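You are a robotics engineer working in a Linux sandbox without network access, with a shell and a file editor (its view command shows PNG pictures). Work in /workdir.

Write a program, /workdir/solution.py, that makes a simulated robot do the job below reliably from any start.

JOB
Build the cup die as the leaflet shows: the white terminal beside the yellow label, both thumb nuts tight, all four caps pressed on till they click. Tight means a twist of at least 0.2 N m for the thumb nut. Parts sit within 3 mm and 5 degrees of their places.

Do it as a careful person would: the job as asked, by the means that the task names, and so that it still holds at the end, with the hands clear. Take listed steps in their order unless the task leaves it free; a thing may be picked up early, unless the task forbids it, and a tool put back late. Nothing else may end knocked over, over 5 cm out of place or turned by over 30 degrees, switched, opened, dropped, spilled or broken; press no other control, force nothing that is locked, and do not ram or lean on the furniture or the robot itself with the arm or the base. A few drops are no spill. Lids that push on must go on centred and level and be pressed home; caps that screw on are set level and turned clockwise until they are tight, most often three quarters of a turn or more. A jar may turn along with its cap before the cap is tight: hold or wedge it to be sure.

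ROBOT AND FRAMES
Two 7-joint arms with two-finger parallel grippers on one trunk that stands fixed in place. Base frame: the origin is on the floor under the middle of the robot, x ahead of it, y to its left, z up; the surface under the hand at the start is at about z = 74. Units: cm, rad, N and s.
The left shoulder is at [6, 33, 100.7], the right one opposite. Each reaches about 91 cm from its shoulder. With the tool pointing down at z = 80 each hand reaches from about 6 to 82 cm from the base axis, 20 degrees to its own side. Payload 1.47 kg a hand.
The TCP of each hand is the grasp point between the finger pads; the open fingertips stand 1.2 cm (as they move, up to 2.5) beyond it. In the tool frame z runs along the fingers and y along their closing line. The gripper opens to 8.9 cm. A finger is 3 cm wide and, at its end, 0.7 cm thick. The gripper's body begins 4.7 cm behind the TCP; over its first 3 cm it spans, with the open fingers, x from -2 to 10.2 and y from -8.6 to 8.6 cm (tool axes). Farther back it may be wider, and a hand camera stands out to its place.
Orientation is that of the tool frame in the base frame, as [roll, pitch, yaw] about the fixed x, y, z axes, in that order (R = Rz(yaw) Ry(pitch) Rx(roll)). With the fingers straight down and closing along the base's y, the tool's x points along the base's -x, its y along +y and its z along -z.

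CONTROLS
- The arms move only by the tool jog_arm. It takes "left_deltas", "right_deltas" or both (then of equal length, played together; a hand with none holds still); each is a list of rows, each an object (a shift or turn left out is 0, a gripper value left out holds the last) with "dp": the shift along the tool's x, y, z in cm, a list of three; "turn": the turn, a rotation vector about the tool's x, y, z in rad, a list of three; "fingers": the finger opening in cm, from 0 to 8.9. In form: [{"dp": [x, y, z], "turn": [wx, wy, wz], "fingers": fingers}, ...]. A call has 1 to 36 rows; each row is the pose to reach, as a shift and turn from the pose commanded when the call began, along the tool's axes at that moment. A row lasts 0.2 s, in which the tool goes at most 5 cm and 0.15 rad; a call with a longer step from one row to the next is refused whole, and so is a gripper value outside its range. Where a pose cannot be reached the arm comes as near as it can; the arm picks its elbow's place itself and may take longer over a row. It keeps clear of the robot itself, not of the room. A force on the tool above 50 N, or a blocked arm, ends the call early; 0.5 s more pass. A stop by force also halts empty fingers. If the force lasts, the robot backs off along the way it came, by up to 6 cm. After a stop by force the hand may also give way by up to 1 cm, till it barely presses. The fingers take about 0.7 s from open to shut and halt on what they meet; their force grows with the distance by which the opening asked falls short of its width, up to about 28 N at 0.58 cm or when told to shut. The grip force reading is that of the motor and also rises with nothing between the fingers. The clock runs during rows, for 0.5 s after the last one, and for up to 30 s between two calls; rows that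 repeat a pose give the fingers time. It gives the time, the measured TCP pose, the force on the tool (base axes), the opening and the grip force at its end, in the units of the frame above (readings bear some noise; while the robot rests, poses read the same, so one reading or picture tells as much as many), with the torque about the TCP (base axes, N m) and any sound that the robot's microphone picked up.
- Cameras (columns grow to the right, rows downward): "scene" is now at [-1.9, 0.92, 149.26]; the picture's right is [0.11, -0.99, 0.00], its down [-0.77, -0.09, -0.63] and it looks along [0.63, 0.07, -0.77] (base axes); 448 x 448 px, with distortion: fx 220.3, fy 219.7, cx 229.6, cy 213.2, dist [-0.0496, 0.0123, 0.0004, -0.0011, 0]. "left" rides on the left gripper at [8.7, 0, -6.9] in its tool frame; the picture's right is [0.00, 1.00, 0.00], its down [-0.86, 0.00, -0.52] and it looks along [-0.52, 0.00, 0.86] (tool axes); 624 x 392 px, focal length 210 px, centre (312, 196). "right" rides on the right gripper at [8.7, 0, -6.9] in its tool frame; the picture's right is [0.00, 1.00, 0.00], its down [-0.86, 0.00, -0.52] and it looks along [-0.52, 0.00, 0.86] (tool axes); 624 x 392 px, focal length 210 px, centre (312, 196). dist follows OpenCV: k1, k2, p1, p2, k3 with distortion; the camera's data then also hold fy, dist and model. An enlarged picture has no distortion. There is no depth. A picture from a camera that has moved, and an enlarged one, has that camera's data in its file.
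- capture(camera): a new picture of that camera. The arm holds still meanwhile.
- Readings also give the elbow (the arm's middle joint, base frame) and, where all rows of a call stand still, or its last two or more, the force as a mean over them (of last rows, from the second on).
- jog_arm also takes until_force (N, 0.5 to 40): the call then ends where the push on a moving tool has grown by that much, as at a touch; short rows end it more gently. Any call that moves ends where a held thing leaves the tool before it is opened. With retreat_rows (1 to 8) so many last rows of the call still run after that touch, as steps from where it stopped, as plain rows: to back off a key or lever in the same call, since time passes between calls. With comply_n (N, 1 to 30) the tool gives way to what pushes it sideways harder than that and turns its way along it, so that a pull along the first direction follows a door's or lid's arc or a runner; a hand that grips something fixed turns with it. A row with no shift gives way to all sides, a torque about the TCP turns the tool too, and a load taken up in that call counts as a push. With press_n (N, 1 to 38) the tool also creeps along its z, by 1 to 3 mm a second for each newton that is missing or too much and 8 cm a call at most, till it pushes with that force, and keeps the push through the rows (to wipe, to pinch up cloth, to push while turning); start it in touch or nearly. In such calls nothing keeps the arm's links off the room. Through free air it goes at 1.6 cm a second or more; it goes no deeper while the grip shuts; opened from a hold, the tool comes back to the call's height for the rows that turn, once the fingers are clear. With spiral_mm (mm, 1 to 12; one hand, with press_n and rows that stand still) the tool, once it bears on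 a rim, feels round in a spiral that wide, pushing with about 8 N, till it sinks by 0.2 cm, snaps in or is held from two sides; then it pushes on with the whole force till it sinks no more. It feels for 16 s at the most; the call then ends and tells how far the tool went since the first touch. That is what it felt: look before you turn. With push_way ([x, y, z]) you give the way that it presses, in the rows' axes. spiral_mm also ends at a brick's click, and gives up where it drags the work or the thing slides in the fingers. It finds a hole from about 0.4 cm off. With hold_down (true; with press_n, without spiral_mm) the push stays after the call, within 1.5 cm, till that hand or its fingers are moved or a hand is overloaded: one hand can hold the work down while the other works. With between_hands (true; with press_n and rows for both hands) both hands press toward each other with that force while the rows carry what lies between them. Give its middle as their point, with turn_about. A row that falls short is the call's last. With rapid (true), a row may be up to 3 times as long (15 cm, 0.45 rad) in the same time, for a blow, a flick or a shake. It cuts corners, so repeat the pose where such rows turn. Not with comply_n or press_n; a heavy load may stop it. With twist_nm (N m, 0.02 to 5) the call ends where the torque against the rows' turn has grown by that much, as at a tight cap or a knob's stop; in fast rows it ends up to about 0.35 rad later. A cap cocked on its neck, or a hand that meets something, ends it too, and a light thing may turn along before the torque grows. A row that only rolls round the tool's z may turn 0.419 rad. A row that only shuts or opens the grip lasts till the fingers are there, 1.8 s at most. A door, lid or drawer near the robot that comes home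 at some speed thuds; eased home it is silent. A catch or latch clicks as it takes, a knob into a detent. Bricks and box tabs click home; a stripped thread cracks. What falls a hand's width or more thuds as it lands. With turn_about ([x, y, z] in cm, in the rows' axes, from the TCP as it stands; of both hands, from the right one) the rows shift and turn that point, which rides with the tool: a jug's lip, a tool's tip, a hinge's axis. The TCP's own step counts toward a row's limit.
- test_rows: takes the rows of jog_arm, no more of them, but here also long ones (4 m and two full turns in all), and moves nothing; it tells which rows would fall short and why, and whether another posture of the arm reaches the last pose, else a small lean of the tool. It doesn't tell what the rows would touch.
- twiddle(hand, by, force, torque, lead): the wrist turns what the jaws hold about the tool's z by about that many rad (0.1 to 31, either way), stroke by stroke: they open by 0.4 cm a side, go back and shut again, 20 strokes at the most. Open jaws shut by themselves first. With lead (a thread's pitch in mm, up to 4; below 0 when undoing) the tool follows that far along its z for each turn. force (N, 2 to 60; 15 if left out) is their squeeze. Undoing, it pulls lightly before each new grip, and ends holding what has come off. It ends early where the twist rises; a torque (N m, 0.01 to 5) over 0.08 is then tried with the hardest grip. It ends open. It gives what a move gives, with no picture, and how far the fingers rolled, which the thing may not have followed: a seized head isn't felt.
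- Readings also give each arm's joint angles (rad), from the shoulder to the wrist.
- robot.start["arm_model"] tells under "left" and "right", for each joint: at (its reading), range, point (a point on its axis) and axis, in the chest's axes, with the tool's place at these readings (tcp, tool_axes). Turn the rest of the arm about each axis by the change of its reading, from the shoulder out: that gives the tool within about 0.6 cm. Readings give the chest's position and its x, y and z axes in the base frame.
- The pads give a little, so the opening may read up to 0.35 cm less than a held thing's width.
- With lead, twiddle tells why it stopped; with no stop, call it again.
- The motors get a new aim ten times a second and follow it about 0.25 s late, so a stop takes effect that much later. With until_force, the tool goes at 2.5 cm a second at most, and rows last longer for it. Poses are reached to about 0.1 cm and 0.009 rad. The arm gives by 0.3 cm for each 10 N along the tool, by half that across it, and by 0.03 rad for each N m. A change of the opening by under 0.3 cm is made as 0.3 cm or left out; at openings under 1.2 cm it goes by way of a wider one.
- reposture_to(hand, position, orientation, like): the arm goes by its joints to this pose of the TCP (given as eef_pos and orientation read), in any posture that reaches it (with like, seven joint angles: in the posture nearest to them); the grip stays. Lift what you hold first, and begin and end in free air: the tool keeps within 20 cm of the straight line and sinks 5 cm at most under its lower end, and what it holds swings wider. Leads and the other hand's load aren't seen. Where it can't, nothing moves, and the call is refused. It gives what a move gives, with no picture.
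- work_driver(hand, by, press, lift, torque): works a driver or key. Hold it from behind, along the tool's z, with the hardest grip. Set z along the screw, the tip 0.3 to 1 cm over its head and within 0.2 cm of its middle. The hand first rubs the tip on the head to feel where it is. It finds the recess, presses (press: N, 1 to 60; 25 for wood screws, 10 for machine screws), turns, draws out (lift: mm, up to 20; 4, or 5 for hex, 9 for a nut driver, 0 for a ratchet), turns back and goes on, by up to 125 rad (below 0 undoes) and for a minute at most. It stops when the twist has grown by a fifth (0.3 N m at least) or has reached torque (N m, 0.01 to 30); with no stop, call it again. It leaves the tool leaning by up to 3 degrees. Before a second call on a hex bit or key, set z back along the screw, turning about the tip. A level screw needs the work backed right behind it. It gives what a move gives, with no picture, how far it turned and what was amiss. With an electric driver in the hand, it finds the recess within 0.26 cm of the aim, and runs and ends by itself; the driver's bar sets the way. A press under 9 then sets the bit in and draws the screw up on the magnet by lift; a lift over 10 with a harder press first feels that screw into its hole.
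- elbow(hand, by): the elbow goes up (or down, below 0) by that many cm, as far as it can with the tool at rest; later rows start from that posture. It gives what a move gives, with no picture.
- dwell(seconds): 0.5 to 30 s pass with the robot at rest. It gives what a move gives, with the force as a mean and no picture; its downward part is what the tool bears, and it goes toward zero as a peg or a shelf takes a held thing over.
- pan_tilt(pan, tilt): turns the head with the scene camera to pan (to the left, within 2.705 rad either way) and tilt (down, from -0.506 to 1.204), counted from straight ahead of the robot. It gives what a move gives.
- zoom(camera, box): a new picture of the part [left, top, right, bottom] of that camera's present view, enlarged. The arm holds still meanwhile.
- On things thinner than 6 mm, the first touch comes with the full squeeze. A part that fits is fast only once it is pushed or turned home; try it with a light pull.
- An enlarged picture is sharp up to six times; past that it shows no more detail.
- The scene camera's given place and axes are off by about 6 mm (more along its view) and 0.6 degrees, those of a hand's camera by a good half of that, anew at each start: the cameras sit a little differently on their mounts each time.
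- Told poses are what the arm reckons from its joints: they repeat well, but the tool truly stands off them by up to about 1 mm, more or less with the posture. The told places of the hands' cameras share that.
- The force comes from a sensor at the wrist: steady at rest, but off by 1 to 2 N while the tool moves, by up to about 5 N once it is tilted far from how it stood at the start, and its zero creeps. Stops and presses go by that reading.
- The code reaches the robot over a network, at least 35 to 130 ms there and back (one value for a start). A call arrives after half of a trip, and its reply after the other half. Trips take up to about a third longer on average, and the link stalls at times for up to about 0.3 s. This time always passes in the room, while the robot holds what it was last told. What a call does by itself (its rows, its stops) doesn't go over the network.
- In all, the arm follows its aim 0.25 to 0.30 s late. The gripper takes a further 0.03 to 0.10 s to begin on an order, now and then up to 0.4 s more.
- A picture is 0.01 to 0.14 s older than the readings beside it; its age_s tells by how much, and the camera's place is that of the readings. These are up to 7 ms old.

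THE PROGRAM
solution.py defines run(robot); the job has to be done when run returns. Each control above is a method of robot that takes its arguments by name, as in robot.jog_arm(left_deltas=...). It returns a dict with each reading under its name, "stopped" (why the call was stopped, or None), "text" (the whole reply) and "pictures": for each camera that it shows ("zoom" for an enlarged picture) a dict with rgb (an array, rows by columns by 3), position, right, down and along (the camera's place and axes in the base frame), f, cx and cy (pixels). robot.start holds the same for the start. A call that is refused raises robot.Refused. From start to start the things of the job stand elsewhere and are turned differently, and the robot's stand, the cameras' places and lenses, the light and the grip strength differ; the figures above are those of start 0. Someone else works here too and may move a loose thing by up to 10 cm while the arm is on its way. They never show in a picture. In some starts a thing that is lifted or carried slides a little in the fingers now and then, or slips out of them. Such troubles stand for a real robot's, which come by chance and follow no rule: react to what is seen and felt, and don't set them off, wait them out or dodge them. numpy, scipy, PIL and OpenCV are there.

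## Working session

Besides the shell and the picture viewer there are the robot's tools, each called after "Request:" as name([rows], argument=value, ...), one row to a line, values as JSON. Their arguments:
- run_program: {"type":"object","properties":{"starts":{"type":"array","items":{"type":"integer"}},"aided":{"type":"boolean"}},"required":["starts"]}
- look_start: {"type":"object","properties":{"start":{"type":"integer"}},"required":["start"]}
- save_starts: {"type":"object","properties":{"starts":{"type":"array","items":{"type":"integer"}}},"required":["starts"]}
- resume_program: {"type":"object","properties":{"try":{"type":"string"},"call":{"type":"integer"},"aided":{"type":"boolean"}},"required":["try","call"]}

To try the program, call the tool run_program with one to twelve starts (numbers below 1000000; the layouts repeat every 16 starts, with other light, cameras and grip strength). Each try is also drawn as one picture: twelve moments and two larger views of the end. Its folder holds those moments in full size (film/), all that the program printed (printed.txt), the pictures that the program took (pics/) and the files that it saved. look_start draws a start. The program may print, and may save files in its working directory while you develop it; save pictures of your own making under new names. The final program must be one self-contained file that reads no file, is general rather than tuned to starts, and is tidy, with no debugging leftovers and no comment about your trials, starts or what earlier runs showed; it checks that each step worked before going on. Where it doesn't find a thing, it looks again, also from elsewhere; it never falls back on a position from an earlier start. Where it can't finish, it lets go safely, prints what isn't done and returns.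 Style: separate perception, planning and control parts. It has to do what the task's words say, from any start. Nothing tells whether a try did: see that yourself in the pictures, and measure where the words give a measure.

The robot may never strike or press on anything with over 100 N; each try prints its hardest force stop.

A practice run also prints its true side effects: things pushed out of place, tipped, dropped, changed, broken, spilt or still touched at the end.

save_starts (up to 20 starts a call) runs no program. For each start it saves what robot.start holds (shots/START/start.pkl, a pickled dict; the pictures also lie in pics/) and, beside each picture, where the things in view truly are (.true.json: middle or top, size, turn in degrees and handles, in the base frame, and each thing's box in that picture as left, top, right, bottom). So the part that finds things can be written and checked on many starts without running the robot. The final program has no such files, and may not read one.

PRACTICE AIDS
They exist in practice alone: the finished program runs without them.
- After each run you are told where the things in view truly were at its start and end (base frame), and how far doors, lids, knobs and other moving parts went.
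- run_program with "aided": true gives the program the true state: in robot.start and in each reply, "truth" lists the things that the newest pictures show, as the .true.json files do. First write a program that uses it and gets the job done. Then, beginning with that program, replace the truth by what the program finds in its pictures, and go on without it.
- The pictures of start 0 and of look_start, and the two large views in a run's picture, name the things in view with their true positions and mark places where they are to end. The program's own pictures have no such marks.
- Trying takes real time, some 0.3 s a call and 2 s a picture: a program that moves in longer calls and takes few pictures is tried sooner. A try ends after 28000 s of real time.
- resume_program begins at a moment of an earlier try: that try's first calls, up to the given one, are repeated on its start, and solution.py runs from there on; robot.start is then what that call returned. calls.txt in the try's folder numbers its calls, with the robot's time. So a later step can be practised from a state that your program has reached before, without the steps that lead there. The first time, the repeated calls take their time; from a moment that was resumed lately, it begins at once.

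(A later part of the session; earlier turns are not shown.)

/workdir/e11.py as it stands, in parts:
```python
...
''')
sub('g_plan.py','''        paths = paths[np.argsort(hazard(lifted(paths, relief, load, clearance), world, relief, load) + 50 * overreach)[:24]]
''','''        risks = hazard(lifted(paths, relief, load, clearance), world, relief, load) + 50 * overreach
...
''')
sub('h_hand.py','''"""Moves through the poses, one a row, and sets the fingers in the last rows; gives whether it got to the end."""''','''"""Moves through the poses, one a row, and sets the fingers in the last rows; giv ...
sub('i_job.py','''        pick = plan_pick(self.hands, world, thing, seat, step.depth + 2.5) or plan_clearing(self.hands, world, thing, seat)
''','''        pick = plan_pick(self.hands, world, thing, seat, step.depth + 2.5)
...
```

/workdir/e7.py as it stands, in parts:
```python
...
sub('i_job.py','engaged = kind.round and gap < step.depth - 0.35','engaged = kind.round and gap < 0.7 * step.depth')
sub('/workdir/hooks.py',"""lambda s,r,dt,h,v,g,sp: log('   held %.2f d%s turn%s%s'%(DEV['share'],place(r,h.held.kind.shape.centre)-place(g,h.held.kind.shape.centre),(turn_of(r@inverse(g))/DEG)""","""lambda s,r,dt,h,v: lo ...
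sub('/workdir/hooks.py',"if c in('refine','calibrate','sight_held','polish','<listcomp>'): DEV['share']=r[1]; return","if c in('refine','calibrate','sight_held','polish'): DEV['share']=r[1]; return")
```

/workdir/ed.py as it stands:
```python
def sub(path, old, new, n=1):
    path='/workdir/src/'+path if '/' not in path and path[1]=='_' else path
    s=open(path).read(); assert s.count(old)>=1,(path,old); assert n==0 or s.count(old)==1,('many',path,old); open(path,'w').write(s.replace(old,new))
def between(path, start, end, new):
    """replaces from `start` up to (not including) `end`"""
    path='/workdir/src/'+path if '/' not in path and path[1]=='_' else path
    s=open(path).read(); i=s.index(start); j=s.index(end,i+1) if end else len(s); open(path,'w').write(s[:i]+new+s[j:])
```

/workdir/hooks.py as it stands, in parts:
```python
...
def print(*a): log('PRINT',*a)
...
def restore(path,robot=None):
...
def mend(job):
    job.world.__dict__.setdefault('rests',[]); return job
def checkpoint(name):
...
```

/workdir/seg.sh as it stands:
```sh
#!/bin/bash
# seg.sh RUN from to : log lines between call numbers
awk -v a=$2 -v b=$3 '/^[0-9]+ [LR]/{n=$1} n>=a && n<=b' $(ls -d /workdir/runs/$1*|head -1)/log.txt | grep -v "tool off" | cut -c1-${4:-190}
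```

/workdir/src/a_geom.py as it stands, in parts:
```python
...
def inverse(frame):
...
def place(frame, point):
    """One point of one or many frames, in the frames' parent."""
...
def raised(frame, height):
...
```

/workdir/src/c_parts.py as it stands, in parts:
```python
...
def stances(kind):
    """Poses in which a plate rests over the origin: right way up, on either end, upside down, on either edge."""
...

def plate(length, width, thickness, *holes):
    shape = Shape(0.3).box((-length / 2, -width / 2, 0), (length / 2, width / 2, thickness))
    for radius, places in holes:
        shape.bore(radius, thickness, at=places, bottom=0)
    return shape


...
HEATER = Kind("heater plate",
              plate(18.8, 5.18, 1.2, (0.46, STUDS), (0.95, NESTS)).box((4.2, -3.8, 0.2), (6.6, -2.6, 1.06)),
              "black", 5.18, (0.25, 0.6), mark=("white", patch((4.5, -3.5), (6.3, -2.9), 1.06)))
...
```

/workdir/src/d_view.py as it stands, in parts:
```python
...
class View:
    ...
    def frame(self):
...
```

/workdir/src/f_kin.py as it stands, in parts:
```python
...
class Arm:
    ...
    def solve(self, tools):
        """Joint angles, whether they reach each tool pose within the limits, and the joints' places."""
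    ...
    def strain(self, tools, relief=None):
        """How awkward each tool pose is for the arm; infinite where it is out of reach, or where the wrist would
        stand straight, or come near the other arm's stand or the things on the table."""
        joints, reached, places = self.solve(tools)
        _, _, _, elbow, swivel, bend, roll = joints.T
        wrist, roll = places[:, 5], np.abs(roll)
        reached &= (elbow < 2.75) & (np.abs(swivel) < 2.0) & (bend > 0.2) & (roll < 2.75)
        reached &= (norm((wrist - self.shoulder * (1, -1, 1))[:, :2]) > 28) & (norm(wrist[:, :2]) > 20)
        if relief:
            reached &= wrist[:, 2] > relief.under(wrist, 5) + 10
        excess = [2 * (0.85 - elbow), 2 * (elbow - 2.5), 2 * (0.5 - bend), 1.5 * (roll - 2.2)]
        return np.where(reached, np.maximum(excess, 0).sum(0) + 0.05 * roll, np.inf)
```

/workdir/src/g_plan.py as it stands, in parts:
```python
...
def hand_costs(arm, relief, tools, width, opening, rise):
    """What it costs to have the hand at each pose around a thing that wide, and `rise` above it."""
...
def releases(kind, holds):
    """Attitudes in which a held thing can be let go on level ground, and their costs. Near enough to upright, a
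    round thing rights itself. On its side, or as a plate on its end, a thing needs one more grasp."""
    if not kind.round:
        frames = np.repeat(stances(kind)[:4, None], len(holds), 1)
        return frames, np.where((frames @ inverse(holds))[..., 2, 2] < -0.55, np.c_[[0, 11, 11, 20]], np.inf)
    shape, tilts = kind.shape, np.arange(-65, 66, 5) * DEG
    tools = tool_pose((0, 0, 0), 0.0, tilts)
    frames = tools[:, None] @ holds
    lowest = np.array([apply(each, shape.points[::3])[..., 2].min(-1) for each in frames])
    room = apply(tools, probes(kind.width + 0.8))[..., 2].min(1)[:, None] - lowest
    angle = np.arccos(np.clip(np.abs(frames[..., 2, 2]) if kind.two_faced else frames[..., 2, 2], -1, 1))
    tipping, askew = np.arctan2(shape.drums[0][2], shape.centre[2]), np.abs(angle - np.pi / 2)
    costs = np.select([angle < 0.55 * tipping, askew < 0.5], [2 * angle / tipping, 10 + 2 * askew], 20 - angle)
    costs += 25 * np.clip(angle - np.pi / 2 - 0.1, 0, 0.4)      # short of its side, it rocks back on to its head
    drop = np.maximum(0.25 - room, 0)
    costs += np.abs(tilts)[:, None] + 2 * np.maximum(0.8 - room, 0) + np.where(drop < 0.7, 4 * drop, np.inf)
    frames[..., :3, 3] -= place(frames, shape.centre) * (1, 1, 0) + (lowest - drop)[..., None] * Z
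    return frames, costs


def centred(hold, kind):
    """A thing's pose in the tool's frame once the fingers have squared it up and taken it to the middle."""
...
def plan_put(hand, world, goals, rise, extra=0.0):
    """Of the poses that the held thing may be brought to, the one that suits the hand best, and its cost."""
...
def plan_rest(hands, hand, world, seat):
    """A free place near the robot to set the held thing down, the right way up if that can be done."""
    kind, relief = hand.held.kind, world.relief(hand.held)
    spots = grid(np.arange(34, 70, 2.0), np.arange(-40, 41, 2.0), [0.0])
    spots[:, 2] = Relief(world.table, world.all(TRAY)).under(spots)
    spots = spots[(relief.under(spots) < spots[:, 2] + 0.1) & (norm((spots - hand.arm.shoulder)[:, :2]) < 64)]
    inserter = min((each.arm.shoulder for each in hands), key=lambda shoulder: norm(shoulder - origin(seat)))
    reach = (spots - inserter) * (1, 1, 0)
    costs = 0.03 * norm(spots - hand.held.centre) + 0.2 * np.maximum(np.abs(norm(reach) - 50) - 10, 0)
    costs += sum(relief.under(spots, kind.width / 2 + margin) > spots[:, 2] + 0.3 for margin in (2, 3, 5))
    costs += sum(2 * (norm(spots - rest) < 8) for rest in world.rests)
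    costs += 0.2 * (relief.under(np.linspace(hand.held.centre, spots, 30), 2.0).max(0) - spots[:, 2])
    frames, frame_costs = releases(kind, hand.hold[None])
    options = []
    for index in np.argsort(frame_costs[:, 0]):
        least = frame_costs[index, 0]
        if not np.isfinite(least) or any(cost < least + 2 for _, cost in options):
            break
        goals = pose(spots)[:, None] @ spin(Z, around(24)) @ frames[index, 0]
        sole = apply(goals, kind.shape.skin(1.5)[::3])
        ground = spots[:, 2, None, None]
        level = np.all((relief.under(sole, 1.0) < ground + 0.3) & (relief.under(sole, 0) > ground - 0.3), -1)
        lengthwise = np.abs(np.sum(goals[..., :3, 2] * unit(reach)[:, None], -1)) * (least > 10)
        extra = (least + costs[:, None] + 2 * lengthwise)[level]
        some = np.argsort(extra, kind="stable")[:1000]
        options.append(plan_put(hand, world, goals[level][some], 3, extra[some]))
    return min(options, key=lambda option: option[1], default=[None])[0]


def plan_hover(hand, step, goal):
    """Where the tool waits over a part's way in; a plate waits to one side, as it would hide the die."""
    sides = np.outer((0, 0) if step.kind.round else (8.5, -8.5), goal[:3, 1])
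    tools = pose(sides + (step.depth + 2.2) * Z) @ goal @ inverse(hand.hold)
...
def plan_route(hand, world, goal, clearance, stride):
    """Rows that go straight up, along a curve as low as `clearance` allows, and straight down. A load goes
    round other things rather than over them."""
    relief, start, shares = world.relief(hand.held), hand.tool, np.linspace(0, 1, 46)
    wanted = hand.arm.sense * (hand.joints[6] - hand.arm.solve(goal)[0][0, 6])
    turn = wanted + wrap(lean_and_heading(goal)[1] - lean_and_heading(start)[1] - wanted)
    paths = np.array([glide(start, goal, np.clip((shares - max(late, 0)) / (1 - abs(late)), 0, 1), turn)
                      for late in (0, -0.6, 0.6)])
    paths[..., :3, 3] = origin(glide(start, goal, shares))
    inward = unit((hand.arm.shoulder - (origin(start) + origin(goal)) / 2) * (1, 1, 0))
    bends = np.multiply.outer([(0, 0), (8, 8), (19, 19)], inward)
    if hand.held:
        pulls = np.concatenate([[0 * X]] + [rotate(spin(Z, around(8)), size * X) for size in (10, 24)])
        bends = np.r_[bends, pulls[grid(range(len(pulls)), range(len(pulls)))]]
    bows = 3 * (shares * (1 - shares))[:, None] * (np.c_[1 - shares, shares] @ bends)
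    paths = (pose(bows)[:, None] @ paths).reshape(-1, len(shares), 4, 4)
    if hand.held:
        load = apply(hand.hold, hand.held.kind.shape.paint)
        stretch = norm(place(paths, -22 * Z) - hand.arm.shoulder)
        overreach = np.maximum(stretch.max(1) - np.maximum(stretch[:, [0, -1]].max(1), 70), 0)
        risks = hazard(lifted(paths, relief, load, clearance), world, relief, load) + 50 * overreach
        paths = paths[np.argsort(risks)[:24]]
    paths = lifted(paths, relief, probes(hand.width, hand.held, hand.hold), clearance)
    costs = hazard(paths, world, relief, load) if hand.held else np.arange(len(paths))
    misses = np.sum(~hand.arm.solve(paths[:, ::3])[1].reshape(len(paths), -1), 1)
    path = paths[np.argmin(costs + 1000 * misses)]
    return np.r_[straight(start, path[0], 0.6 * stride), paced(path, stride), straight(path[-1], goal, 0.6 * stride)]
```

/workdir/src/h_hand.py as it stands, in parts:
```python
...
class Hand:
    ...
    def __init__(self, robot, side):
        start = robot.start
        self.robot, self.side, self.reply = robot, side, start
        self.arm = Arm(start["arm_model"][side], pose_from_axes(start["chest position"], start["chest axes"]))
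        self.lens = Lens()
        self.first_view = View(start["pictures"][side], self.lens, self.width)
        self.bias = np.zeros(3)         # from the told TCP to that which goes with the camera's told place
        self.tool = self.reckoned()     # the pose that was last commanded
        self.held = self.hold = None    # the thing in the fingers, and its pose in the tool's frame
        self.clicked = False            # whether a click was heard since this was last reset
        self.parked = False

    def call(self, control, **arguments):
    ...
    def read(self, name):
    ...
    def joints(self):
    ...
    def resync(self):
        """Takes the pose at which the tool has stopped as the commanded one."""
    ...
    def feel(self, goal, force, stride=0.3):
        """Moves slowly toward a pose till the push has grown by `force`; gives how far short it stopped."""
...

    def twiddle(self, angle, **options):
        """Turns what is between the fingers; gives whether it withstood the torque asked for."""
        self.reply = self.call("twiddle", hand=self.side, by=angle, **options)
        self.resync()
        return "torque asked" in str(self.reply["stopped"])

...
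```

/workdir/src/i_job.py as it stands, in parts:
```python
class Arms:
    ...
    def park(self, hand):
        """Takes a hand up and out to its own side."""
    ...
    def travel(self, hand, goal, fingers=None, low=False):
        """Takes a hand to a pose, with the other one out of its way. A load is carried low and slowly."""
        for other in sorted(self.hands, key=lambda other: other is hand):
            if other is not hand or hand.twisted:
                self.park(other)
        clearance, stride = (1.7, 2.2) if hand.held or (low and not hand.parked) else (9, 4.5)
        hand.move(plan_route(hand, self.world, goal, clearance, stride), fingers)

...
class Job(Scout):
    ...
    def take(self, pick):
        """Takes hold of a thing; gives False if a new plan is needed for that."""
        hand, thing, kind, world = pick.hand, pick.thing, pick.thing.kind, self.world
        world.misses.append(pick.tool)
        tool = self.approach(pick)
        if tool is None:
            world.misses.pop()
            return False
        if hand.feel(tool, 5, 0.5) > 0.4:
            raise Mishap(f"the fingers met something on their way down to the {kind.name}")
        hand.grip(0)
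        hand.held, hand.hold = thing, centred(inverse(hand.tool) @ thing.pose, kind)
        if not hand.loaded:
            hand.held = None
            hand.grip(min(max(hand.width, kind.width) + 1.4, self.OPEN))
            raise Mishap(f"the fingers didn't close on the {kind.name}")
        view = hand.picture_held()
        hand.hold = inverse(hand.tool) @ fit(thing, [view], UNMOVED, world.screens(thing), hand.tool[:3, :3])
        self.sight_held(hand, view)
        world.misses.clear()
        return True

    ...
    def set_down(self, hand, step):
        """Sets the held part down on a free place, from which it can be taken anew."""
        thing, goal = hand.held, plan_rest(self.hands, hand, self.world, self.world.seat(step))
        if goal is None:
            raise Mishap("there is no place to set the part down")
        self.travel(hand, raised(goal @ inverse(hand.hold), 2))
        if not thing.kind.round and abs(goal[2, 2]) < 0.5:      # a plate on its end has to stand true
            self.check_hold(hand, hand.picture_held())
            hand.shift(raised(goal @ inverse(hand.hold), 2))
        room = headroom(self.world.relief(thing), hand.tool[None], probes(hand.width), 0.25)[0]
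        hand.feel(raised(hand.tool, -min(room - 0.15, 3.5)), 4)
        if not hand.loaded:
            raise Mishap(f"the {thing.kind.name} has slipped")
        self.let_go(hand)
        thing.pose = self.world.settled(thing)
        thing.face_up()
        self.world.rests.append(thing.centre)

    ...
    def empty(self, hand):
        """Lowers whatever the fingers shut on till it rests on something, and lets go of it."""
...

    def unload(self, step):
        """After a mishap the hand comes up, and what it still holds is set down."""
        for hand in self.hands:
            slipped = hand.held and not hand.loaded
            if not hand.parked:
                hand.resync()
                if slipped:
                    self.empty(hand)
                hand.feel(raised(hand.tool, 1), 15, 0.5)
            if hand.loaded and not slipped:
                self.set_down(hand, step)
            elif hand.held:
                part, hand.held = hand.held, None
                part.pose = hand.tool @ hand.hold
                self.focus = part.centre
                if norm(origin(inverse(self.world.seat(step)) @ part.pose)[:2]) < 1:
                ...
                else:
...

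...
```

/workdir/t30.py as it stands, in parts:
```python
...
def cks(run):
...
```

```bash
cd /workdir && ./seg.sh 034_start26 280 316 && echo ...... && ./seg.sh 034_start26 395 440; ls runs/034_start26/o | tr '\n' ' '
```

```text
280 R 3r p[51.51 -32.67 79.78] F[0.2 0.1 0.5] w4.08
281 R 5r until_=5 p[51.53 -32.69 78.1 ] F[0.4 -0.1 0.6] w4.08
282 R 1r f0.0 p[51.52 -32.68 78.1 ] F[0.5 -0.1 0.4] w2.68
   held 0.97 d[-0.05 -0. 0.1 ] turn[-0. 1.7 0. ]
   plan_put p[64.01 -41.81 77.94] head -90 tilt 65 c25.1 0.8s
   plan_put p[64.01 -41.73 78.07] head -90 tilt 60 c25.5 1.0s
   plan_put p[51.59 -33.59 78.18] head -105 tilt 55 c27.2 1.0s
284 R 22r p[53.24 -35. 80.53] F[0.1 -0.2 -0.5] w2.68 j3=1.2
285 R 21r p[64.04 -41.86 79.92] F[0.1 -0.3 -0.7] w2.68 j3=1.4
286 R 8r until_=4 p[64.07 -41.84 77.83] F[-0.1 0.3 -0.4] w2.68 j3=1.4
287 R 1r f3.5 p[64.07 -41.84 77.85] F[-0.3 0.1 0.2] w3.48 j3=1.4
   plan_pick right cost 8.3 direct False p[64.03 -38.93 78.59] head -90 tilt -11 hold [-1.81 0. 2.35] 0.8s
288 R 22r f8.9 p[64.03 -38.91 84.42] F[0.2 -0.3 0. ] w8.88 j3=1.2
   refine thumb nut merit 0.12 at [64.2 -40.72 76.61] lean 91.0
290 R 11r f8.9 p[63.42 -39.04 91.47] F[0.1 -0.1 -0.2] w8.88 j3=1.4
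292 R 15r f8.9 p[60.44 -46.13 86.63] F[0.1 -0.2 0.1] w8.88 j3=1.4
294 R 15r f8.9 p[61.9 -40.02 92.42] F[0.3 -0.5 -0.1] w8.88 j3=1.2
296 R 16r f8.9 p[62.25 -34.79 84.16] F[0.2 -0.1 0. ] w8.88
298 R 17r f8.9 p[63.19 -41.4 91.51] F[-0.2 -0.1 0. ] w8.88
   search thumb nut [66.09 -40.49 76.61] lean 91 50.9s
   scrutinise thumb nut True 67s
   plan_pick right cost 13.7 direct False p[65.62 -39.65 78.68] head -96 tilt -20 hold [-0.75 0. 2.56] 1.6s
300 R 36r f8.9 p[64.25 -39.55 83.99] F[0.5 -0.2 0.1] w8.88 j3=1.1
   refine thumb nut merit 0.95 at [66.07 -40.38 76.61] lean 90.9
302 R 5r f3.3 p[65.2 -39.4 80.64] F[0.2 -0.1 0.3] w3.36 j3=1.0
   refine thumb nut merit 0.94 at [66.05 -40.31 76.61] lean 91.0
304 R 3r p[65.18 -39.41 80.56] F[0.2 -0.2 0. ] w3.36 j3=1.0
305 R 5r until_=5 p[65.67 -39.46 78.72] F[0. 0. 0.1] w3.36 j3=0.9
306 R 1r f0.0 p[65.66 -39.46 78.73] F[0.1 -0.1 0.2] w2.68 j3=0.9
=== MISHAP the thumb nut isn't in the fingers as it was (checkpoint 307, real 1566s)
308 R 4r until_=15 p[65.64 -39.39 79.75] F[0. -0.1 -0.3] w2.68 j3=1.0
   plan_put p[51.54 -33.73 78.27] head -105 tilt 50 c10.3 1.5s
   plan_put p[51.05 -33.65 78.18] head -120 tilt 55 c11.2 1.2s
309 R 16r p[51.58 -33.69 80.34] F[-0.4 -0.3 -0.1] w2.68 j3=1.3
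310 R 8r until_=4 p[51.63 -33.75 79.54] F[0.1 -0.4 0.5] w0.00 j3=1.3 STOP 5: the held thing left the tool
=== TEST pillar cap flip (checkpoint 310, real 1582s)
   plan_pick right cost 21.2 direct False p[57.68 -41.3 78.27] head -105 tilt -20 hold [-0.28 0. 1.53] 5.6s
311 R 18r f8.9 p[57.74 -41.24 83.19] F[0.2 -0.2 0.1] w8.88 j3=1.1
   refine pillar cap flipped merit 0.97 at [57.51 -41.98 76.09] lean 179.8
313 R 5r f3.9 p[57.76 -41.16 79.78] F[0.2 -0.2 0. ] w3.88 j3=1.0
   refine pillar cap flipped merit 0.66 at [57.48 -41.99 76.06] lean 179.7
315 R 12r p[56.95 -40.74 91. ] F[0.1 -0.4 0.5] w3.88 j3=1.5
......
395 R 17r f8.9 p[63.23 -41.19 90.8 ] F[0. -1. 0.1] w8.84
   search punch cap flipped [64.11 -40.35 76.11] lean 0 45.4s
   scrutinise punch cap flipped True 72s
TEST upset in 2
=== TEST upset (checkpoint 396, real 2045s)
397 R 19r p[61.9 -37.39 90.18] F[0.1 -0.8 0.4] w8.84
398 R 19r f8.9 p[60.59 -33.8 102.96] F[0.1 -0.4 -0.1] w8.84 j3=1.1
400 R 14r f8.9 p[59.48 -47.69 99.43] F[-0.1 -0.7 0.4] w8.84 j3=1.2
402 R 14r f8.9 p[64.79 -40.41 105.03] F[0.1 -0.4 -0.1] w8.84
404 R 14r f8.9 p[61.1 -30.76 95.72] F[0.5 -0.5 0. ] w8.84
406 R 15r f8.9 p[58.99 -45.89 102.98] F[-0.4 -0.2 0. ] w8.84
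   locate[sight_die] die share 0.71 d[-0.02 0.02 -0. ] turn[0. -0. 0.2]
   review missing ['punch cap'] 34s
   search punch cap [64.16 -40.36 76.11] lean 180 33.0s
408 R 19r p[61.43 -42.46 88.45] F[-0.3 0.1 0.1] w8.84
409 R 19r f8.9 p[63.64 -39.22 90.71] F[-0.2 -0.4 -0.1] w8.84 j3=1.0
411 R 15r f8.9 p[60.55 -46.04 85.81] F[-0.2 -0.5 0.1] w8.84 j3=1.1
413 R 15r f8.9 p[61.96 -40.18 91.58] F[-0.2 -0.4 0.1] w8.84
415 R 16r f8.9 p[62.65 -35.38 83.9 ] F[-0.1 -0.6 0.1] w8.84
417 R 16r f8.9 p[63.33 -41.39 90.75] F[0. -0.5 0.1] w8.84
   search punch cap [64.12 -40.35 76.11] lean 180 29.4s
   scrutinise punch cap True 71s
   plan_pick right cost 22.1 direct False p[64.04 -41.39 78.46] head 86 tilt -20 hold [-0.46 -0. 1.8 ] 3.3s
419 R 13r f8.9 p[63.99 -41.34 83.29] F[-0.1 -0.4 0.2] w8.84
   refine punch cap merit 0.00 at [64.03 -40.36 76.11] lean 180.0
421 R 36r f8.9 p[63.54 -39.17 90.71] F[-0.1 -0.6 -0.3] w8.84 j3=1.1
423 R 15r f8.9 p[60.51 -46.09 85.78] F[0. -0.5 0.3] w8.84 j3=1.2
425 R 15r f8.9 p[61.82 -40.09 91.6 ] F[0.3 -0.5 -0.2] w8.84
427 R 16r f8.9 p[62.61 -35.29 83.86] F[0.1 -0.6 0. ] w8.84
429 R 16r f8.9 p[63.35 -41.4 90.78] F[-0.2 -0.5 -0.3] w8.84
   search punch cap None 19.9s
   scrutinise punch cap False 40s
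=== MISHAP the punch cap isn't where it was (checkpoint 430, real 2281s)
431 R 4r until_=15 p[63.33 -41.41 91.8 ] F[0. -0.4 0.2] w8.84
432 R 19r p[61.93 -37.45 90.14] F[0.2 -0.4 -0.2] w8.84 j3=0.8
433 R 19r f8.9 p[60.6 -33.69 102.99] F[-0.1 -0.8 -0.3] w8.84 j3=1.3
435 R 14r f8.9 p[59.46 -47.72 99.46] F[0.1 -0.4 0. ] w8.84 j3=1.4
437 R 14r f8.9 p[64.81 -40.35 104.95] F[-0.2 -0.6 -0.1] w8.84 j3=0.9
439 R 14r f8.9 p[61.1 -30.72 95.67] F[-0.1 -0.4 0.3] w8.84
003.jpg 003.pkl 005.jpg 005.pkl 007.jpg 007.pkl 009.jpg 009.pkl 011.jpg 011.pkl 013.jpg 013.pkl 015.jpg 015.pkl 018.jpg 018.pkl 020.jpg 020.pkl 022.jpg 022.pkl 024.jpg 024.pkl 026.jpg 026.pkl 028.jpg 028.pkl 030.jpg 030.pkl 032.jpg 032.pkl 034.jpg 034.pkl 036.jpg 036.pkl 038.jpg 038.pkl 040.jpg 040.pkl 043.jpg 043.pkl 045.jpg 045.pkl 047.jpg 047.pkl 049.jpg 049.pkl 051.jpg 051.pkl 053.jpg 053.pkl 055.jpg 055.pkl 059.jpg 059.pkl 061.jpg 061.pkl 072.jpg 072.pkl 074.jpg 074.pkl 076.jpg 076.pkl 078.jpg 078.pkl 080.jpg 080.pkl 083.jpg 083.pkl 085.jpg 085.pkl 087.jpg 087.pkl 089.jpg 089.pkl 091.jpg 091.pkl 095.jpg 095.pkl 097.jpg 097.pkl 099.jpg 099.pkl 101.jpg 101.pkl 103.jpg 103.pkl 105.jpg 105.pkl 107.jpg 107.pkl 109.jpg 109.pkl 111.jpg 111.pkl 113.jpg 113.pkl 115.jpg 115.pkl 117.jpg 117.pkl 119.jpg 119.pkl 121.jpg 121.pkl 125.jpg 125.pkl 127.jpg 127.pkl 135.jpg 135.pkl 137.jpg 137.pkl 139.jpg 139.pkl 141.jpg 141.pkl 143.jpg 143.pkl 145.jpg 145.pkl 147.jpg 147.pkl 149.jpg 149.pkl 153.jpg 153.pkl 158.jpg 158.pkl 160.jpg 160.pkl 162.jpg 162.pkl 164.jpg 164.pkl 166.jpg 166.pkl 169.jpg 169.pkl 171.jpg 171.pkl 173.jpg 173.pkl 175.jpg 175.pkl 177.jpg 177.pkl 180.jpg 180.pkl 182.jpg 182.pkl 184.jpg 184.pkl 186.jpg 186.pkl 188.jpg 188.pkl 190.jpg 190.pkl 192.jpg 192.pkl 196.jpg 196.pkl 204.jpg 204.pkl 210.jpg 210.pkl 212.jpg 212.pkl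 214.jpg 214.pkl 216.jpg 216.pkl 218.jpg 218.pkl 220.jpg 220.pkl 222.jpg 222.pkl 226.jpg 226.pkl 231.jpg 231.pkl 233.jpg 233.pkl 237.jpg 237.pkl 245.jpg 245.pkl 247.jpg 247.pkl 249.jpg 249.pkl 251.jpg 251.pkl 253.jpg 253.pkl 256.jpg 256.pkl 258.jpg 258.pkl 260.jpg 260.pkl 262.jpg 262.pkl 264.jpg 264.pkl 267.jpg 267.pkl 269.jpg 269.pkl 271.jpg 271.pkl 273.jpg 273.pkl 275.jpg 275.pkl 277.jpg 277.pkl 279.jpg 279.pkl 283.jpg 283.pkl 289.jpg 289.pkl 291.jpg 291.pkl 293.jpg 293.pkl 295.jpg 295.pkl 297.jpg 297.pkl 299.jpg 299.pkl 301.jpg 301.pkl 303.jpg 303.pkl 307.jpg 307.pkl 312.jpg 312.pkl 314.jpg 314.pkl 316.jpg 316.pkl 318.jpg 318.pkl 320.jpg 320.pkl 322.jpg 322.pkl 324.jpg 324.pkl 329.jpg 329.pkl 331.jpg 331.pkl 333.jpg 333.pkl 335.jpg 335.pkl 337.jpg 337.pkl 340.jpg 340.pkl 342.jpg 342.pkl 344.jpg 344.pkl 346.jpg 346.pkl 348.jpg 348.pkl 351.jpg 351.pkl 353.jpg 353.pkl 355.jpg 355.pkl 357.jpg 357.pkl 359.jpg 359.pkl 361.jpg 361.pkl 363.jpg 363.pkl 367.jpg 367.pkl 372.jpg 372.pkl 374.jpg 374.pkl 378.jpg 378.pkl 383.jpg 383.pkl 385.jpg 385.pkl 387.jpg 387.pkl 389.jpg 389.pkl 396.jpg 396.pkl 399.jpg 399.pkl 401.jpg 401.pkl 403.jpg 403.pkl 405.jpg 405.pkl 407.jpg 407.pkl 410.jpg 410.pkl 412.jpg 412.pkl 414.jpg 414.pkl 416.jpg 416.pkl 418.jpg 418.pkl 420.jpg 420.pkl 422.jpg 422.pkl 424.jpg 424.pkl 426.jpg 426.pkl 428.jpg 428.pkl 430.jpg 430.pkl 434.jpg 434.pkl 436.jpg 436.pkl 438.jpg 438.pkl 440.jpg 440.pkl 442.jpg 442.pkl 445.jpg 445.pkl 447.jpg 447.pkl 449.jpg 449.pkl 451.jpg 451.pkl 453.jpg 453.pkl 456.jpg 456.pkl 458.jpg 458.pkl 460.jpg 460.pkl 462.jpg 462.pkl 464.jpg 464.pkl 466.jpg 466.pkl 468.jpg 468.pkl 472.jpg 472.pkl 477.jpg 477.pkl 479.jpg 479.pkl 481.jpg 481.pkl 483.jpg 483.pkl 485.jpg 485.pkl 488.jpg 488.pkl 490.jpg 490.pkl 492.jpg 492.pkl 494.jpg 494.pkl 496.jpg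 496.pkl 499.jpg 499.pkl 501.jpg 501.pkl 503.jpg 503.pkl 505.jpg 505.pkl 507.jpg 507.pkl 515.jpg 515.pkl 517.jpg 517.pkl 519.jpg 519.pkl 521.jpg 521.pkl 523.jpg 523.pkl 526.jpg 526.pkl 528.jpg 528.pkl 530.jpg 530.pkl 532.jpg 532.pkl 534.jpg 534.pkl 537.jpg 537.pkl 539.jpg 539.pkl 541.jpg 541.pkl 543.jpg 543.pkl 545.jpg 545.pkl 
```

```bash
cd /workdir && D=runs/034_start26/o && python mont.py v/a.png 3 0.8 $D/301.jpg $D/303.jpg $D/307.jpg $D/414.jpg $D/418.jpg $D/420.jpg $D/422.jpg $D/426.jpg $D/430.jpg
```

```text
(no output)
```

View /workdir/v/a.png

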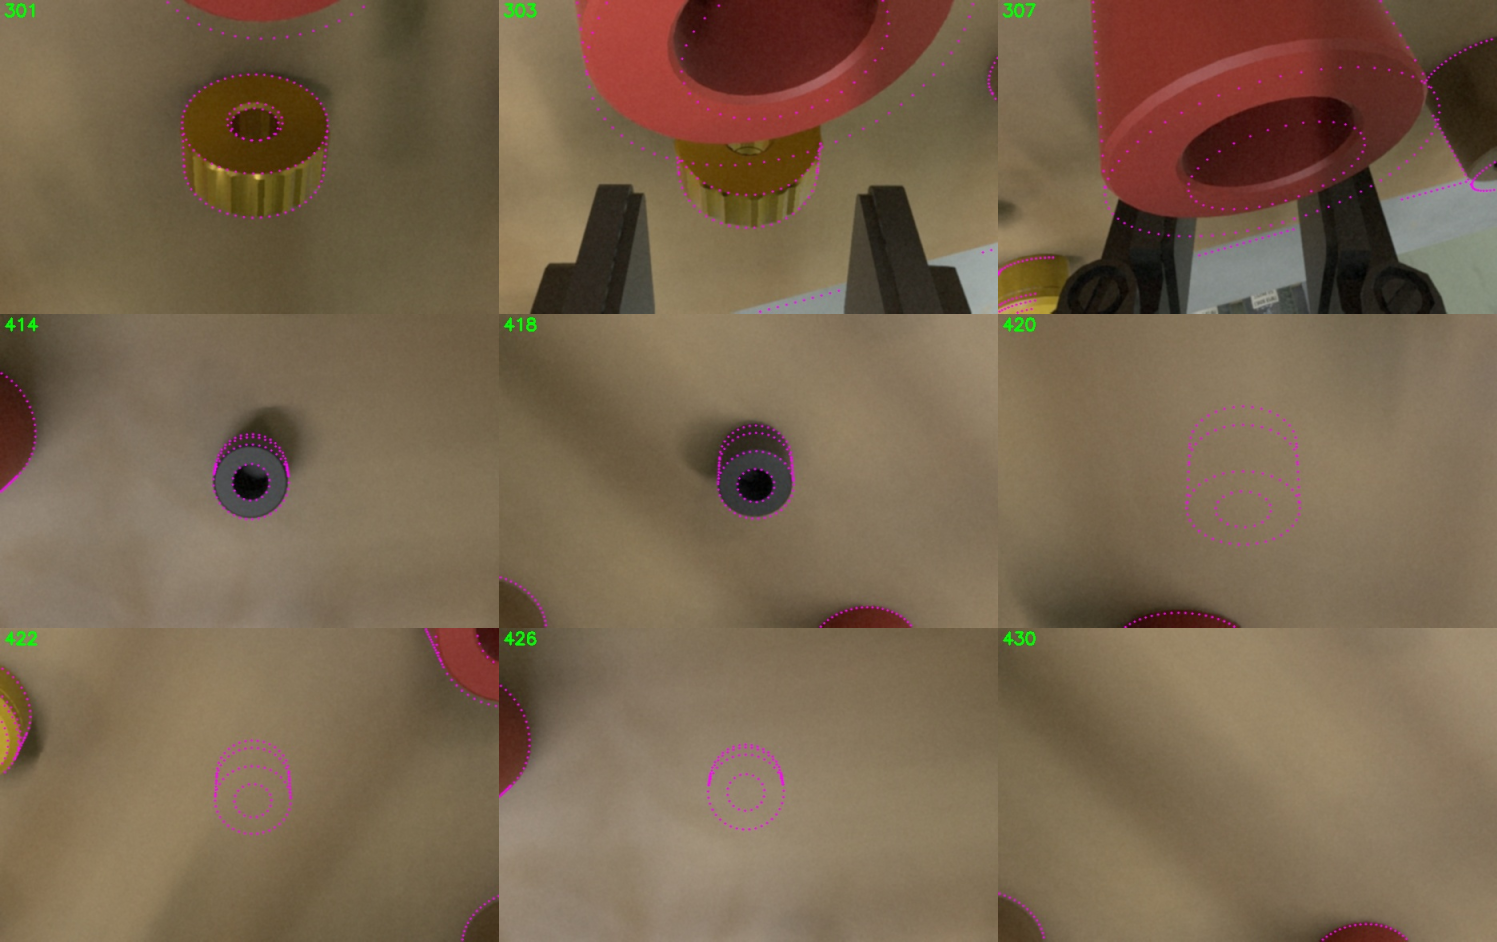

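```bash
cd /workdir && sed -n 1,50p src/c_parts.py && sed -n 74,191p src/c_parts.py && cat t30.py
```

```text
# ======================================================================================
# The things of the job. Each stands on its own z = 0 (the die base: its top face), and its
# x runs along the die, so that the yellow label and the white terminal lie toward -y.
# ======================================================================================

STUDS, NESTS, BUSHES = (-7.9, 7.9), (-2.9, 2.9), (-12.4, 12.4)
THREAD, PITCH = 0.75, 0.125     # how far a nut is screwed on, and how far in one turn
TIGHT = 0.2                     # the least twist of a tight nut, N m
HOME = 0.28                     # how far above its place a part may seem to be


@dataclass(eq=False)
class Kind:
    name: str
    shape: Shape
    colour: str
    width: float = 0.0              # between the fingers
    levels: tuple = ()              # heights on the part at which the fingertips may end
    round: bool = False
    reversible: bool = False        # it may lie end for end
    two_faced: bool = False         # it may lie upside down
    upright: float = 0.8            # cosine of the most that the hand may lean when it puts the part in
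    mark: tuple = None              # a colour, and patches of which one shows it; tells ends and kinds apart


@dataclass(eq=False)
class Thing:
    kind: Kind
    pose: np.ndarray
    loose: bool = False
    vetted: bool = False            # seen closely from all sides since it came to rest

    @property
    def centre(self):
        return place(self.pose, self.kind.shape.centre)

    @property
    def flipped(self):
        return self.pose @ pose(2 * self.kind.shape.centre[2] * Z, np.pi * Y)

    def face_up(self):
        """Of two faces that are alike, takes the upper one as the top."""
        if self.kind.two_faced and self.pose[2, 2] < 0:
            self.pose = self.flipped


def symmetries(kind):
    """Turns of a thing after which it is as good as before."""
    return spin(Z, around(24 if kind.round else 2 if kind.reversible else 1))

def dot(z):
    return patch((-0.1, -0.1), (0.1, 0.1), z)


TRAY = Kind("tray", plate(80, 32, 1.2), "wood")
LEAFLET = Kind("leaflet", plate(42, 29.7, 0.1), "white")
HOLDER = Kind("pillar holder", turned((1.7, 0), (1.7, 3)).bore(0.97, 3), "wood", round=True)
BASE = Kind("die base",
            Shape(0.25).box((-14.93, -4.39, -1.6), (14.93, 4.39, 0)).rectangle((-8.5, -4.27), (0.5, -2.96), 0)
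            .lathe((0.4, 0), (0.4, 5.65), (0.3, 5.75), at=STUDS)
            .lathe((1.6, 0), (1.6, 3), at=BUSHES).bore(0.83, 3, 0.15, at=BUSHES),
            "steel", mark=("pale yellow", patch((-8, -4), (0, -3.2), 0)))
INSULATOR = Kind("insulating plate", plate(18.8, 5.18, 0.8, (0.46, STUDS)),
                 "brown", 5.18, (0.2, 0.4), reversible=True, two_faced=True)
HEATER = Kind("heater plate",
              plate(18.8, 5.18, 1.2, (0.46, STUDS), (0.95, NESTS)).box((4.2, -3.8, 0.2), (6.6, -2.6, 1.06)),
              "black", 5.18, (0.25, 0.6), mark=("white", patch((4.5, -3.5), (6.3, -2.9), 1.06)))
CAVITY = Kind("cavity block",
              plate(18.8, 5.18, 2.2, (0.46, STUDS)).bore(2.12, 2.2, at=NESTS).bore(0.93, 0, at=NESTS),
              "steel", 5.18, (0.5, 1.0, 1.7), reversible=True)
PUNCH_PLATE = Kind("punch plate", plate(29, 4.2, 1.2, (0.84, BUSHES), (0.48, NESTS)),
                   "teal", 4.2, (0.25, 0.65), reversible=True, two_faced=True)
PLUG = Kind("ejector plug", turned((0.76, 0), (0.9, 0.15), (0.9, 1.85), (0.76, 2)),
            "brass", 1.8, (1.35, 0.8), round=True, two_faced=True)
NUT = Kind("thumb nut",
           turned((0.75, 0), (0.75, 0.5), (1.31, 0.5), (1.29, 1.6)).bore(0.42, 1.6, 0.07, bottom=0),
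           "brass", 2.65, (0.55,), round=True, upright=0.999, mark=("dark", dot(1.55), dot(0.05)))
PUNCH = Kind("cup punch",
             turned((1.27, 0), (2, 1.35), (1.65, 1.35), (1.65, 4.65), (1.5, 4.8), (0.4, 4.8), (0.4, 6.8), (0.22, 7.1)),
             "steel", 3.3, (2.6, 3.2), round=True)
RING = Kind("draw ring", turned((2.5, 0), (2.5, 0.95), (2.45, 1)).bore(1.72, 1, 0.06, bottom=0),
            "brass", 5.0, (0.25, 0.55), round=True, two_faced=True)
PILLAR = Kind("guide pillar", turned((0.65, 0), (0.8, 0.15), (0.8, 10.7), (0.5, 11)).circle(0.8, 2.7),
              "steel", 1.6, (7.5, 6.0), round=True, mark=("dark", np.r_[dot(0.6), dot(1.6)]))
SPRING = Kind("rubber spring", turned((1.6, 0), (1.6, 4.6)).bore(0.87, 4.6, bottom=0),
              "red", 3.2, (2.0, 3.0, 1.0), round=True, two_faced=True)
PILLAR_CAP = Kind("pillar cap", turned((1.25, 0), (1.25, 1.2), (1.25, 1.42), (1.05, 1.62)).circle(0.84, 0),
                  "yellow", 2.5, (0.4, 0.9), round=True, mark=("yellow", dot(1.62)))
PUNCH_CAP = Kind("punch cap", turned((0.9, 0), (0.9, 1), (0.9, 1.42), (0.7, 1.62)).circle(0.44, 0),
                 "black", 1.8, (0.4, 0.9), round=True)

# The loose parts, those that are easiest to tell first.
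STOCK = {PUNCH_PLATE: 1, HEATER: 1, INSULATOR: 1, CAVITY: 1, SPRING: 2, RING: 2, PUNCH: 2, NUT: 2,
         PILLAR_CAP: 2, PLUG: 2, PUNCH_CAP: 2, PILLAR: 2}


@dataclass(eq=False)
class Step:
    """One part of the leaflet: its place on the base, and what guides it in from which height."""
    kind: Kind
    x: float
    z: float
    guide: Kind
    entry: float
    fit: str = "sliding"    # or "tight", "screwed" or "snapped"
    part: Thing = None      # once it is on the die
    clicked: bool = False
    done: bool = False

    @property
    def name(self):
        return self.kind.name if not self.x else f"{'left' if self.x < 0 else 'right'} {self.kind.name}"

    @property
    def depth(self):
        return self.entry - self.z

    @property
    def rest(self):
        """How far from home the part comes to rest before it is screwed or pressed."""
        return {"screwed": THREAD, "snapped": 0.15}.get(self.fit, 0.0)

    @property
    def slack(self):
        """How far from home it may be when the fingers let go of it."""
        return self.depth - 0.35 if self.fit == "tight" else self.rest + HOME


def leaflet():
    table = [(INSULATOR, [0], 0.0, BASE, 5.75),
             (HEATER, [0], 0.8, BASE, 5.75),
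             (PLUG, NESTS, 0.8, HEATER, 2.0, "tight"),
             (CAVITY, [0], 2.0, BASE, 5.75),
             (NUT, STUDS, 4.2, BASE, 5.75, "screwed"),
             (PUNCH, NESTS, 2.82, CAVITY, 4.2),
             (RING, NESTS, 4.2, PUNCH, 7.62),
             (PILLAR, BUSHES, 0.0, BASE, 3.0),
             (SPRING, BUSHES, 3.0, PILLAR, 11.0),
             (PUNCH_PLATE, [0], 7.6, BASE, 11.0),
             (PILLAR_CAP, BUSHES, 9.8, PILLAR, 11.0, "snapped"),
             (PUNCH_CAP, NESTS, 8.9, PUNCH, 9.92, "snapped")]
    return [Step(kind, x, *rest) for kind, places, *rest in table for x in places]


CAMERA_MOUNT = pose_from_axes((8.7, 0, -6.95), [(0, 1, 0), (-0.856, 0, -0.517), (-0.517, 0, 0.856)])


def fingertip(width):
    """How far the fingertips stand beyond the TCP at this opening."""
    return np.sqrt(5.5 ** 2 - (width / 2 - 0.9) ** 2) - 3


@lru_cache(maxsize=128)
def gripper(width, whole=False):
    """What the hand's camera sees of the gripper, or the whole hand up to the wrist; in the tool's frame."""
    shape, half, tip = Shape(9), width / 2, fingertip(width)
    for side in (-1, 1):
        shape.box((-1.5, side * half, tip - 1.1), (1.5, side * (half + 0.7), tip))
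        shape.box((-1.5, side * half, tip - 4.1), (1.5, side * (half + 1.35), tip - 1.1))
        shape.box((-1.5, side * half, -7), (1.5, side * (half + 1.8), tip - 3.9))
        shape.box((-1.5, side * half, -8), (1.5, side * (5.5 + 0.75 * half), -4.2))
    shape.box((-2.2, -5.2, -8), (2.9, 5.2, -4.7))
    if whole:
        shape.box((-6, -5.2, -12), (3.8, 5.2, -8)).box((3.8, -2.2, -12), (10.7, 2.2, -6.2))
        shape.lathe((5.5, -30), (5, -12))
    return Kind("gripper", shape, "black")


"""planning only: regrasp chains from a given dropped pose"""
from off import *
import off; off.LOG=open('/dev/null','w')
def cks(run):
    out={}
    for l in open('runs/%s/log.txt'%run):
        m=re.match(r'=== (?!MISHAP)(.*) \(checkpoint (\d+)',l)
        if m: out.setdefault(m[1],'runs/%s/ck/%03d.pkl'%(run,int(m[2])))
    return out
def chain(job,step,thing,verbose=False,most=5):
    W=mend(job).world; seat=W.seat(step); note=[]
    for n in range(most):
        t=time.time(); pick=plan_pick(job.hands,W,thing,seat,step.depth+2.5)
        if pick is None: return note+['nopick']
        h=pick.hand
        if verbose: builtins.print(' pick',h.side,'cost %.1f'%pick.cost,pick.direct,lh(pick.tool),'%.1fs'%(time.time()-t))
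        if pick.direct: return note+['direct']
        for o in job.hands: o.parked=o is not h
        h.tool=pick.tool; h.held=thing; h.hold=centred(inverse(pick.tool)@thing.pose,thing.kind); t=time.time()
        goal=plan_rest(job.hands,h,W,seat); h.held=None
        if goal is None: return note+['norest']
        h.tool=goal@inverse(h.hold); thing.pose=goal; thing.pose=W.settled(thing); thing.face_up(); W.rests.append(thing.centre)
        note.append('%s%.0f'%(h.side[0],angle_between(thing.pose[:3,2],Z)/DEG))
        if verbose: builtins.print(' rest',thing.centre,thing.pose[:3,2],lh(h.tool),'%.1fs'%(time.time()-t))
    return note+['LOOP']
if __name__=='__main__':
    job=restore(cks('027_start71')['left guide pillar']); DEV['job']=job; W=job.world
    step=[s for s in job.steps if s.name=='left guide pillar'][0]
    thing=min(W.loose(PILLAR),key=lambda t:norm(t.centre-origin(W.seat(step))))
    thing.pose=pose((66.5,1,76))@spin(Z,80*DEG)@spin(Y,90*DEG)@pose(-PILLAR.shape.centre)
    builtins.print(chain(job,step,thing,True))
```

```bash
cd /workdir && python - <<'E'
from ed import *
# 2: heater stands only on the end with the terminal
sub('g_plan.py','''        frames = np.repeat(stances(kind)[:4, None], len(holds), 1)
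        return frames, np.where((frames @ inverse(holds))[..., 2, 2] < -0.55, np.c_[[0, 11, 11, 20]], np.inf)
''','''        frames = np.repeat(stances(kind)[:4, None], len(holds), 1)
        costs = np.c_[[0, 11, np.inf if kind is HEATER else 11, 20]]        # the terminal has to be at the lower end
        return frames, np.where((frames @ inverse(holds))[..., 2, 2] < -0.55, costs, np.inf)
''')
# 1: look ahead for a plate on its end
sub('g_plan.py','''        some = np.argsort(extra, kind="stable")[:1000]
        options.append(plan_put(hand, world, goals[level][some], 3, extra[some]))
''','''        some = np.argsort(extra, kind="stable")[:1000]
        goals, extra = goals[level][some], extra[some]
        if on_end(kind, frames[index, 0]):      # it will be taken from its other face
            tools = goals @ stances(kind)[3] @ inverse(hand.hold)
            extra += np.min([hand_costs(each.arm, relief, tools, kind.width, kind.width + 1.4, 13)
                             for each in hands], 0)
        options.append(plan_put(hand, world, goals, 3, extra))
''')
sub('c_parts.py','''def plate(length, width''','''def on_end(kind, frame):
    return not kind.round and abs(frame[2, 0]) > 0.8


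def plate(length, width''')
sub('i_job.py','''        if not thing.kind.round and abs(goal[2, 2]) < 0.5:      # a plate on its end has to stand true
''','''        if on_end(thing.kind, goal):        # it has to stand true
''')
# 3: elbow
sub('f_kin.py','''        excess = [2 * (0.85 - elbow), 2 * (elbow - 2.5), 2 * (0.5 - bend), 1.5 * (roll - 2.2)]
''','''        excess = [2 * (0.85 - elbow), 2 * (elbow - 2.5), 2 * (0.5 - bend), 1.5 * (roll - 2.2),
                  1.5 * (np.abs(swivel) - 1.1)]
''')
sub('g_plan.py','''    misses = np.sum(~hand.arm.solve(paths[:, ::3])[1].reshape(len(paths), -1), 1)
    path = paths[np.argmin(costs + 1000 * misses)]
''','''    joints, reached, _ = hand.arm.solve(paths[:, ::3])
    faults = 1000 * ~reached + 100 * (joints[:, 5] < 0.3)       # a straight wrist may flip over
    path = paths[np.argmin(costs + faults.reshape(len(paths), -1).sum(1))]
''')
sub('h_hand.py','''    def twiddle(self''','''    def raise_elbow(self):
        """Brings the elbow back up if it has sunk well under the place that the plans count on."""
        if self.read("elbow")[2] < self.arm.solve(self.tool)[2][0, 3, 2] - 6:
            self.reply = self.call("elbow", hand=self.side, by=40)
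            self.resync()

    def twiddle(self''')
sub('i_job.py','''        for other in sorted(self.hands, key=lambda other: other is hand):
            if other is not hand or hand.twisted:
                self.park(other)
''','''        self.park(next(other for other in self.hands if other is not hand))
        hand.raise_elbow()
        if hand.twisted and not hand.held:
            self.park(hand)
''')
E
grep -n "elbow" runs/035*/log.txt | head; python - <<'E'
import os; os.chdir('/workdir')
from t30 import *
job=restore(cks('031_start110')['insulating plate'])
for h in job.hands: builtins.print(h.read('elbow'), h.arm.solve(h.tool)[2][0].round(1))
E
```

```text
7:7 R elbow by=5 p[47.88 13.9 86.46] F[0.2 -0.2 -0.1] w8.88 j3=2.2 | right hand out of reach, approached as far as the arm can: row 1
8:8 R elbow by=40 p[47.88 13.9 86.46] F[0. 0.2 0.4] w8.88 j3=2.2 | right hand out of reach, approached as far as the arm can: row 1
10:10 R elbow by=40 p[46.04 13.96 90.02] F[0.9 0.1 -0.8] w8.88 j3=2.9 | right hand out of reach, approached as far as the arm can: row 1
12:12 R elbow by=40 p[34.01 -2.06 95. ] F[0.4 0. -0.4] w8.88 j3=2.6 | right hand out of reach, approached as far as the arm can: row 1
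14:14 R elbow by=40 p[31.02 -3.11 97. ] F[0.3 -0.4 0. ] w8.88 j3=2.3 | right hand out of reach, approached as far as the arm can: row 1
17:17 R elbow by=40 p[36.05 -9.08 97.01] F[0.6 0.1 -0.1] w8.88 j3=1.4 | right hand out of reach, approached as far as the arm can: row 1
[-3.58, 25.71, 127.92] [[  6.   33.  100.7]
 [  6.   33.  100.7]
 [ -6.9  22.8 125. ]
 [ -3.5  25.5 127.9]
 [ 24.1  47.3 128.8]
 [ 24.1  47.3 128.8]
 [ 30.1  52.  119.1]]
[9.3, -24.89, 129.2] [[  6.  -33.  100.7]
 [  6.  -33.  100.7]
 [  3.1 -32.8 129.8]
 [  8.3 -33.2 130.4]
 [ 39.9 -35.4 115.2]
 [ 39.9 -35.4 115.2]
 [ 47.9 -35.8 105.9]]
```

```bash
cd /workdir && python - <<'E'
from ed import *
between('i_job.py','    def unload(self, step):','            elif hand.held:','''    def unload(self, step):
        """After a mishap the hand comes up, and what it still holds is set down on a free place. A thing that has
        slipped, or can't be brought to one, is set down where it is."""
        for hand in self.hands:
            hand.mishaps += 1
            portable = hand.loaded and hand.mishaps < 4
            if not hand.parked:
                hand.resync()
                if hand.held and not portable:
                    self.empty(hand)
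                hand.feel(raised(hand.tool, 1), 15, 0.5)
            if portable and hand.loaded:
                self.set_down(hand, step)
''')
sub('i_job.py','''        hand.held, hand.hold = thing, centred(inverse(hand.tool) @ thing.pose, kind)
''','''        hand.held, hand.hold, hand.mishaps = thing, centred(inverse(hand.tool) @ thing.pose, kind), 0
''')
sub('h_hand.py','''        self.clicked = False            # whether''','''        self.mishaps = 0                # since it last took hold of a thing
        self.clicked = False            # whether''')
sub('hooks.py',"job.world.__dict__.setdefault('rests',[]); return job","job.world.__dict__.setdefault('rests',[]); [h.__dict__.setdefault('mishaps',0) for h in job.hands]; return job")
E
cat t42.py; timeout 550 python t43.py 2>&1 | tail -12
```

```text
from t30 import *
for ck in (387,414,495,522,549,630):
    job=restore('runs/031_start110/ck/%03d.pkl'%ck); DEV['job']=job; W=job.world; step=[s for s in job.steps if s.name=='cavity block'][0]
    thing=W.loose(CAVITY)[0]; builtins.print(ck,thing.centre,chain(job,step,thing,ck in(387,630)))
heater plate ['l90', 'l0', 'direct'] ['l90', 'l0', 'direct']
[(array([-9.4, -0.6,  0. ]), array([9.4 , 0.6 , 5.18])), (array([ 4.2 , -0.4 ,  5.19]), array([6.6 , 0.46, 6.39]))] ['l0', 'direct']
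[ 0. -1.  0.] ['nopick'] (array([62.  , 20.  , 80.42]), array([-4.,  0.,  0.])) [ 1. -0.  0.]
cavity block ['l90', 'l0', 'direct'] ['l90', 'l0', 'direct']
[(array([-9.4, -1.1,  0. ]), array([9.4 , 1.1 , 5.18]))] ['l0', 'direct']
[ 0. -1.  0.] ['nopick'] (array([64.  , 24.  , 80.42]), array([-3.7 , -1.53,  0.  ])) [0.97 0.26 0.  ]
thumb nut ['l89', 'l0', 'direct'] ['l91', 'l0', 'direct']
pillar cap ['r90', 'r0', 'direct'] ['r90', 'r0', 'direct']
punch cap ['r90', 'r0', 'direct'] ['r90', 'r0', 'direct']
```

```bash
cd /workdir && python mk.py - b4.py && free -m
```

```text
               total        used        free      shared  buff/cache   available
Mem:            3984         399        3400          13         447        3585
Swap:              0           0           0
```

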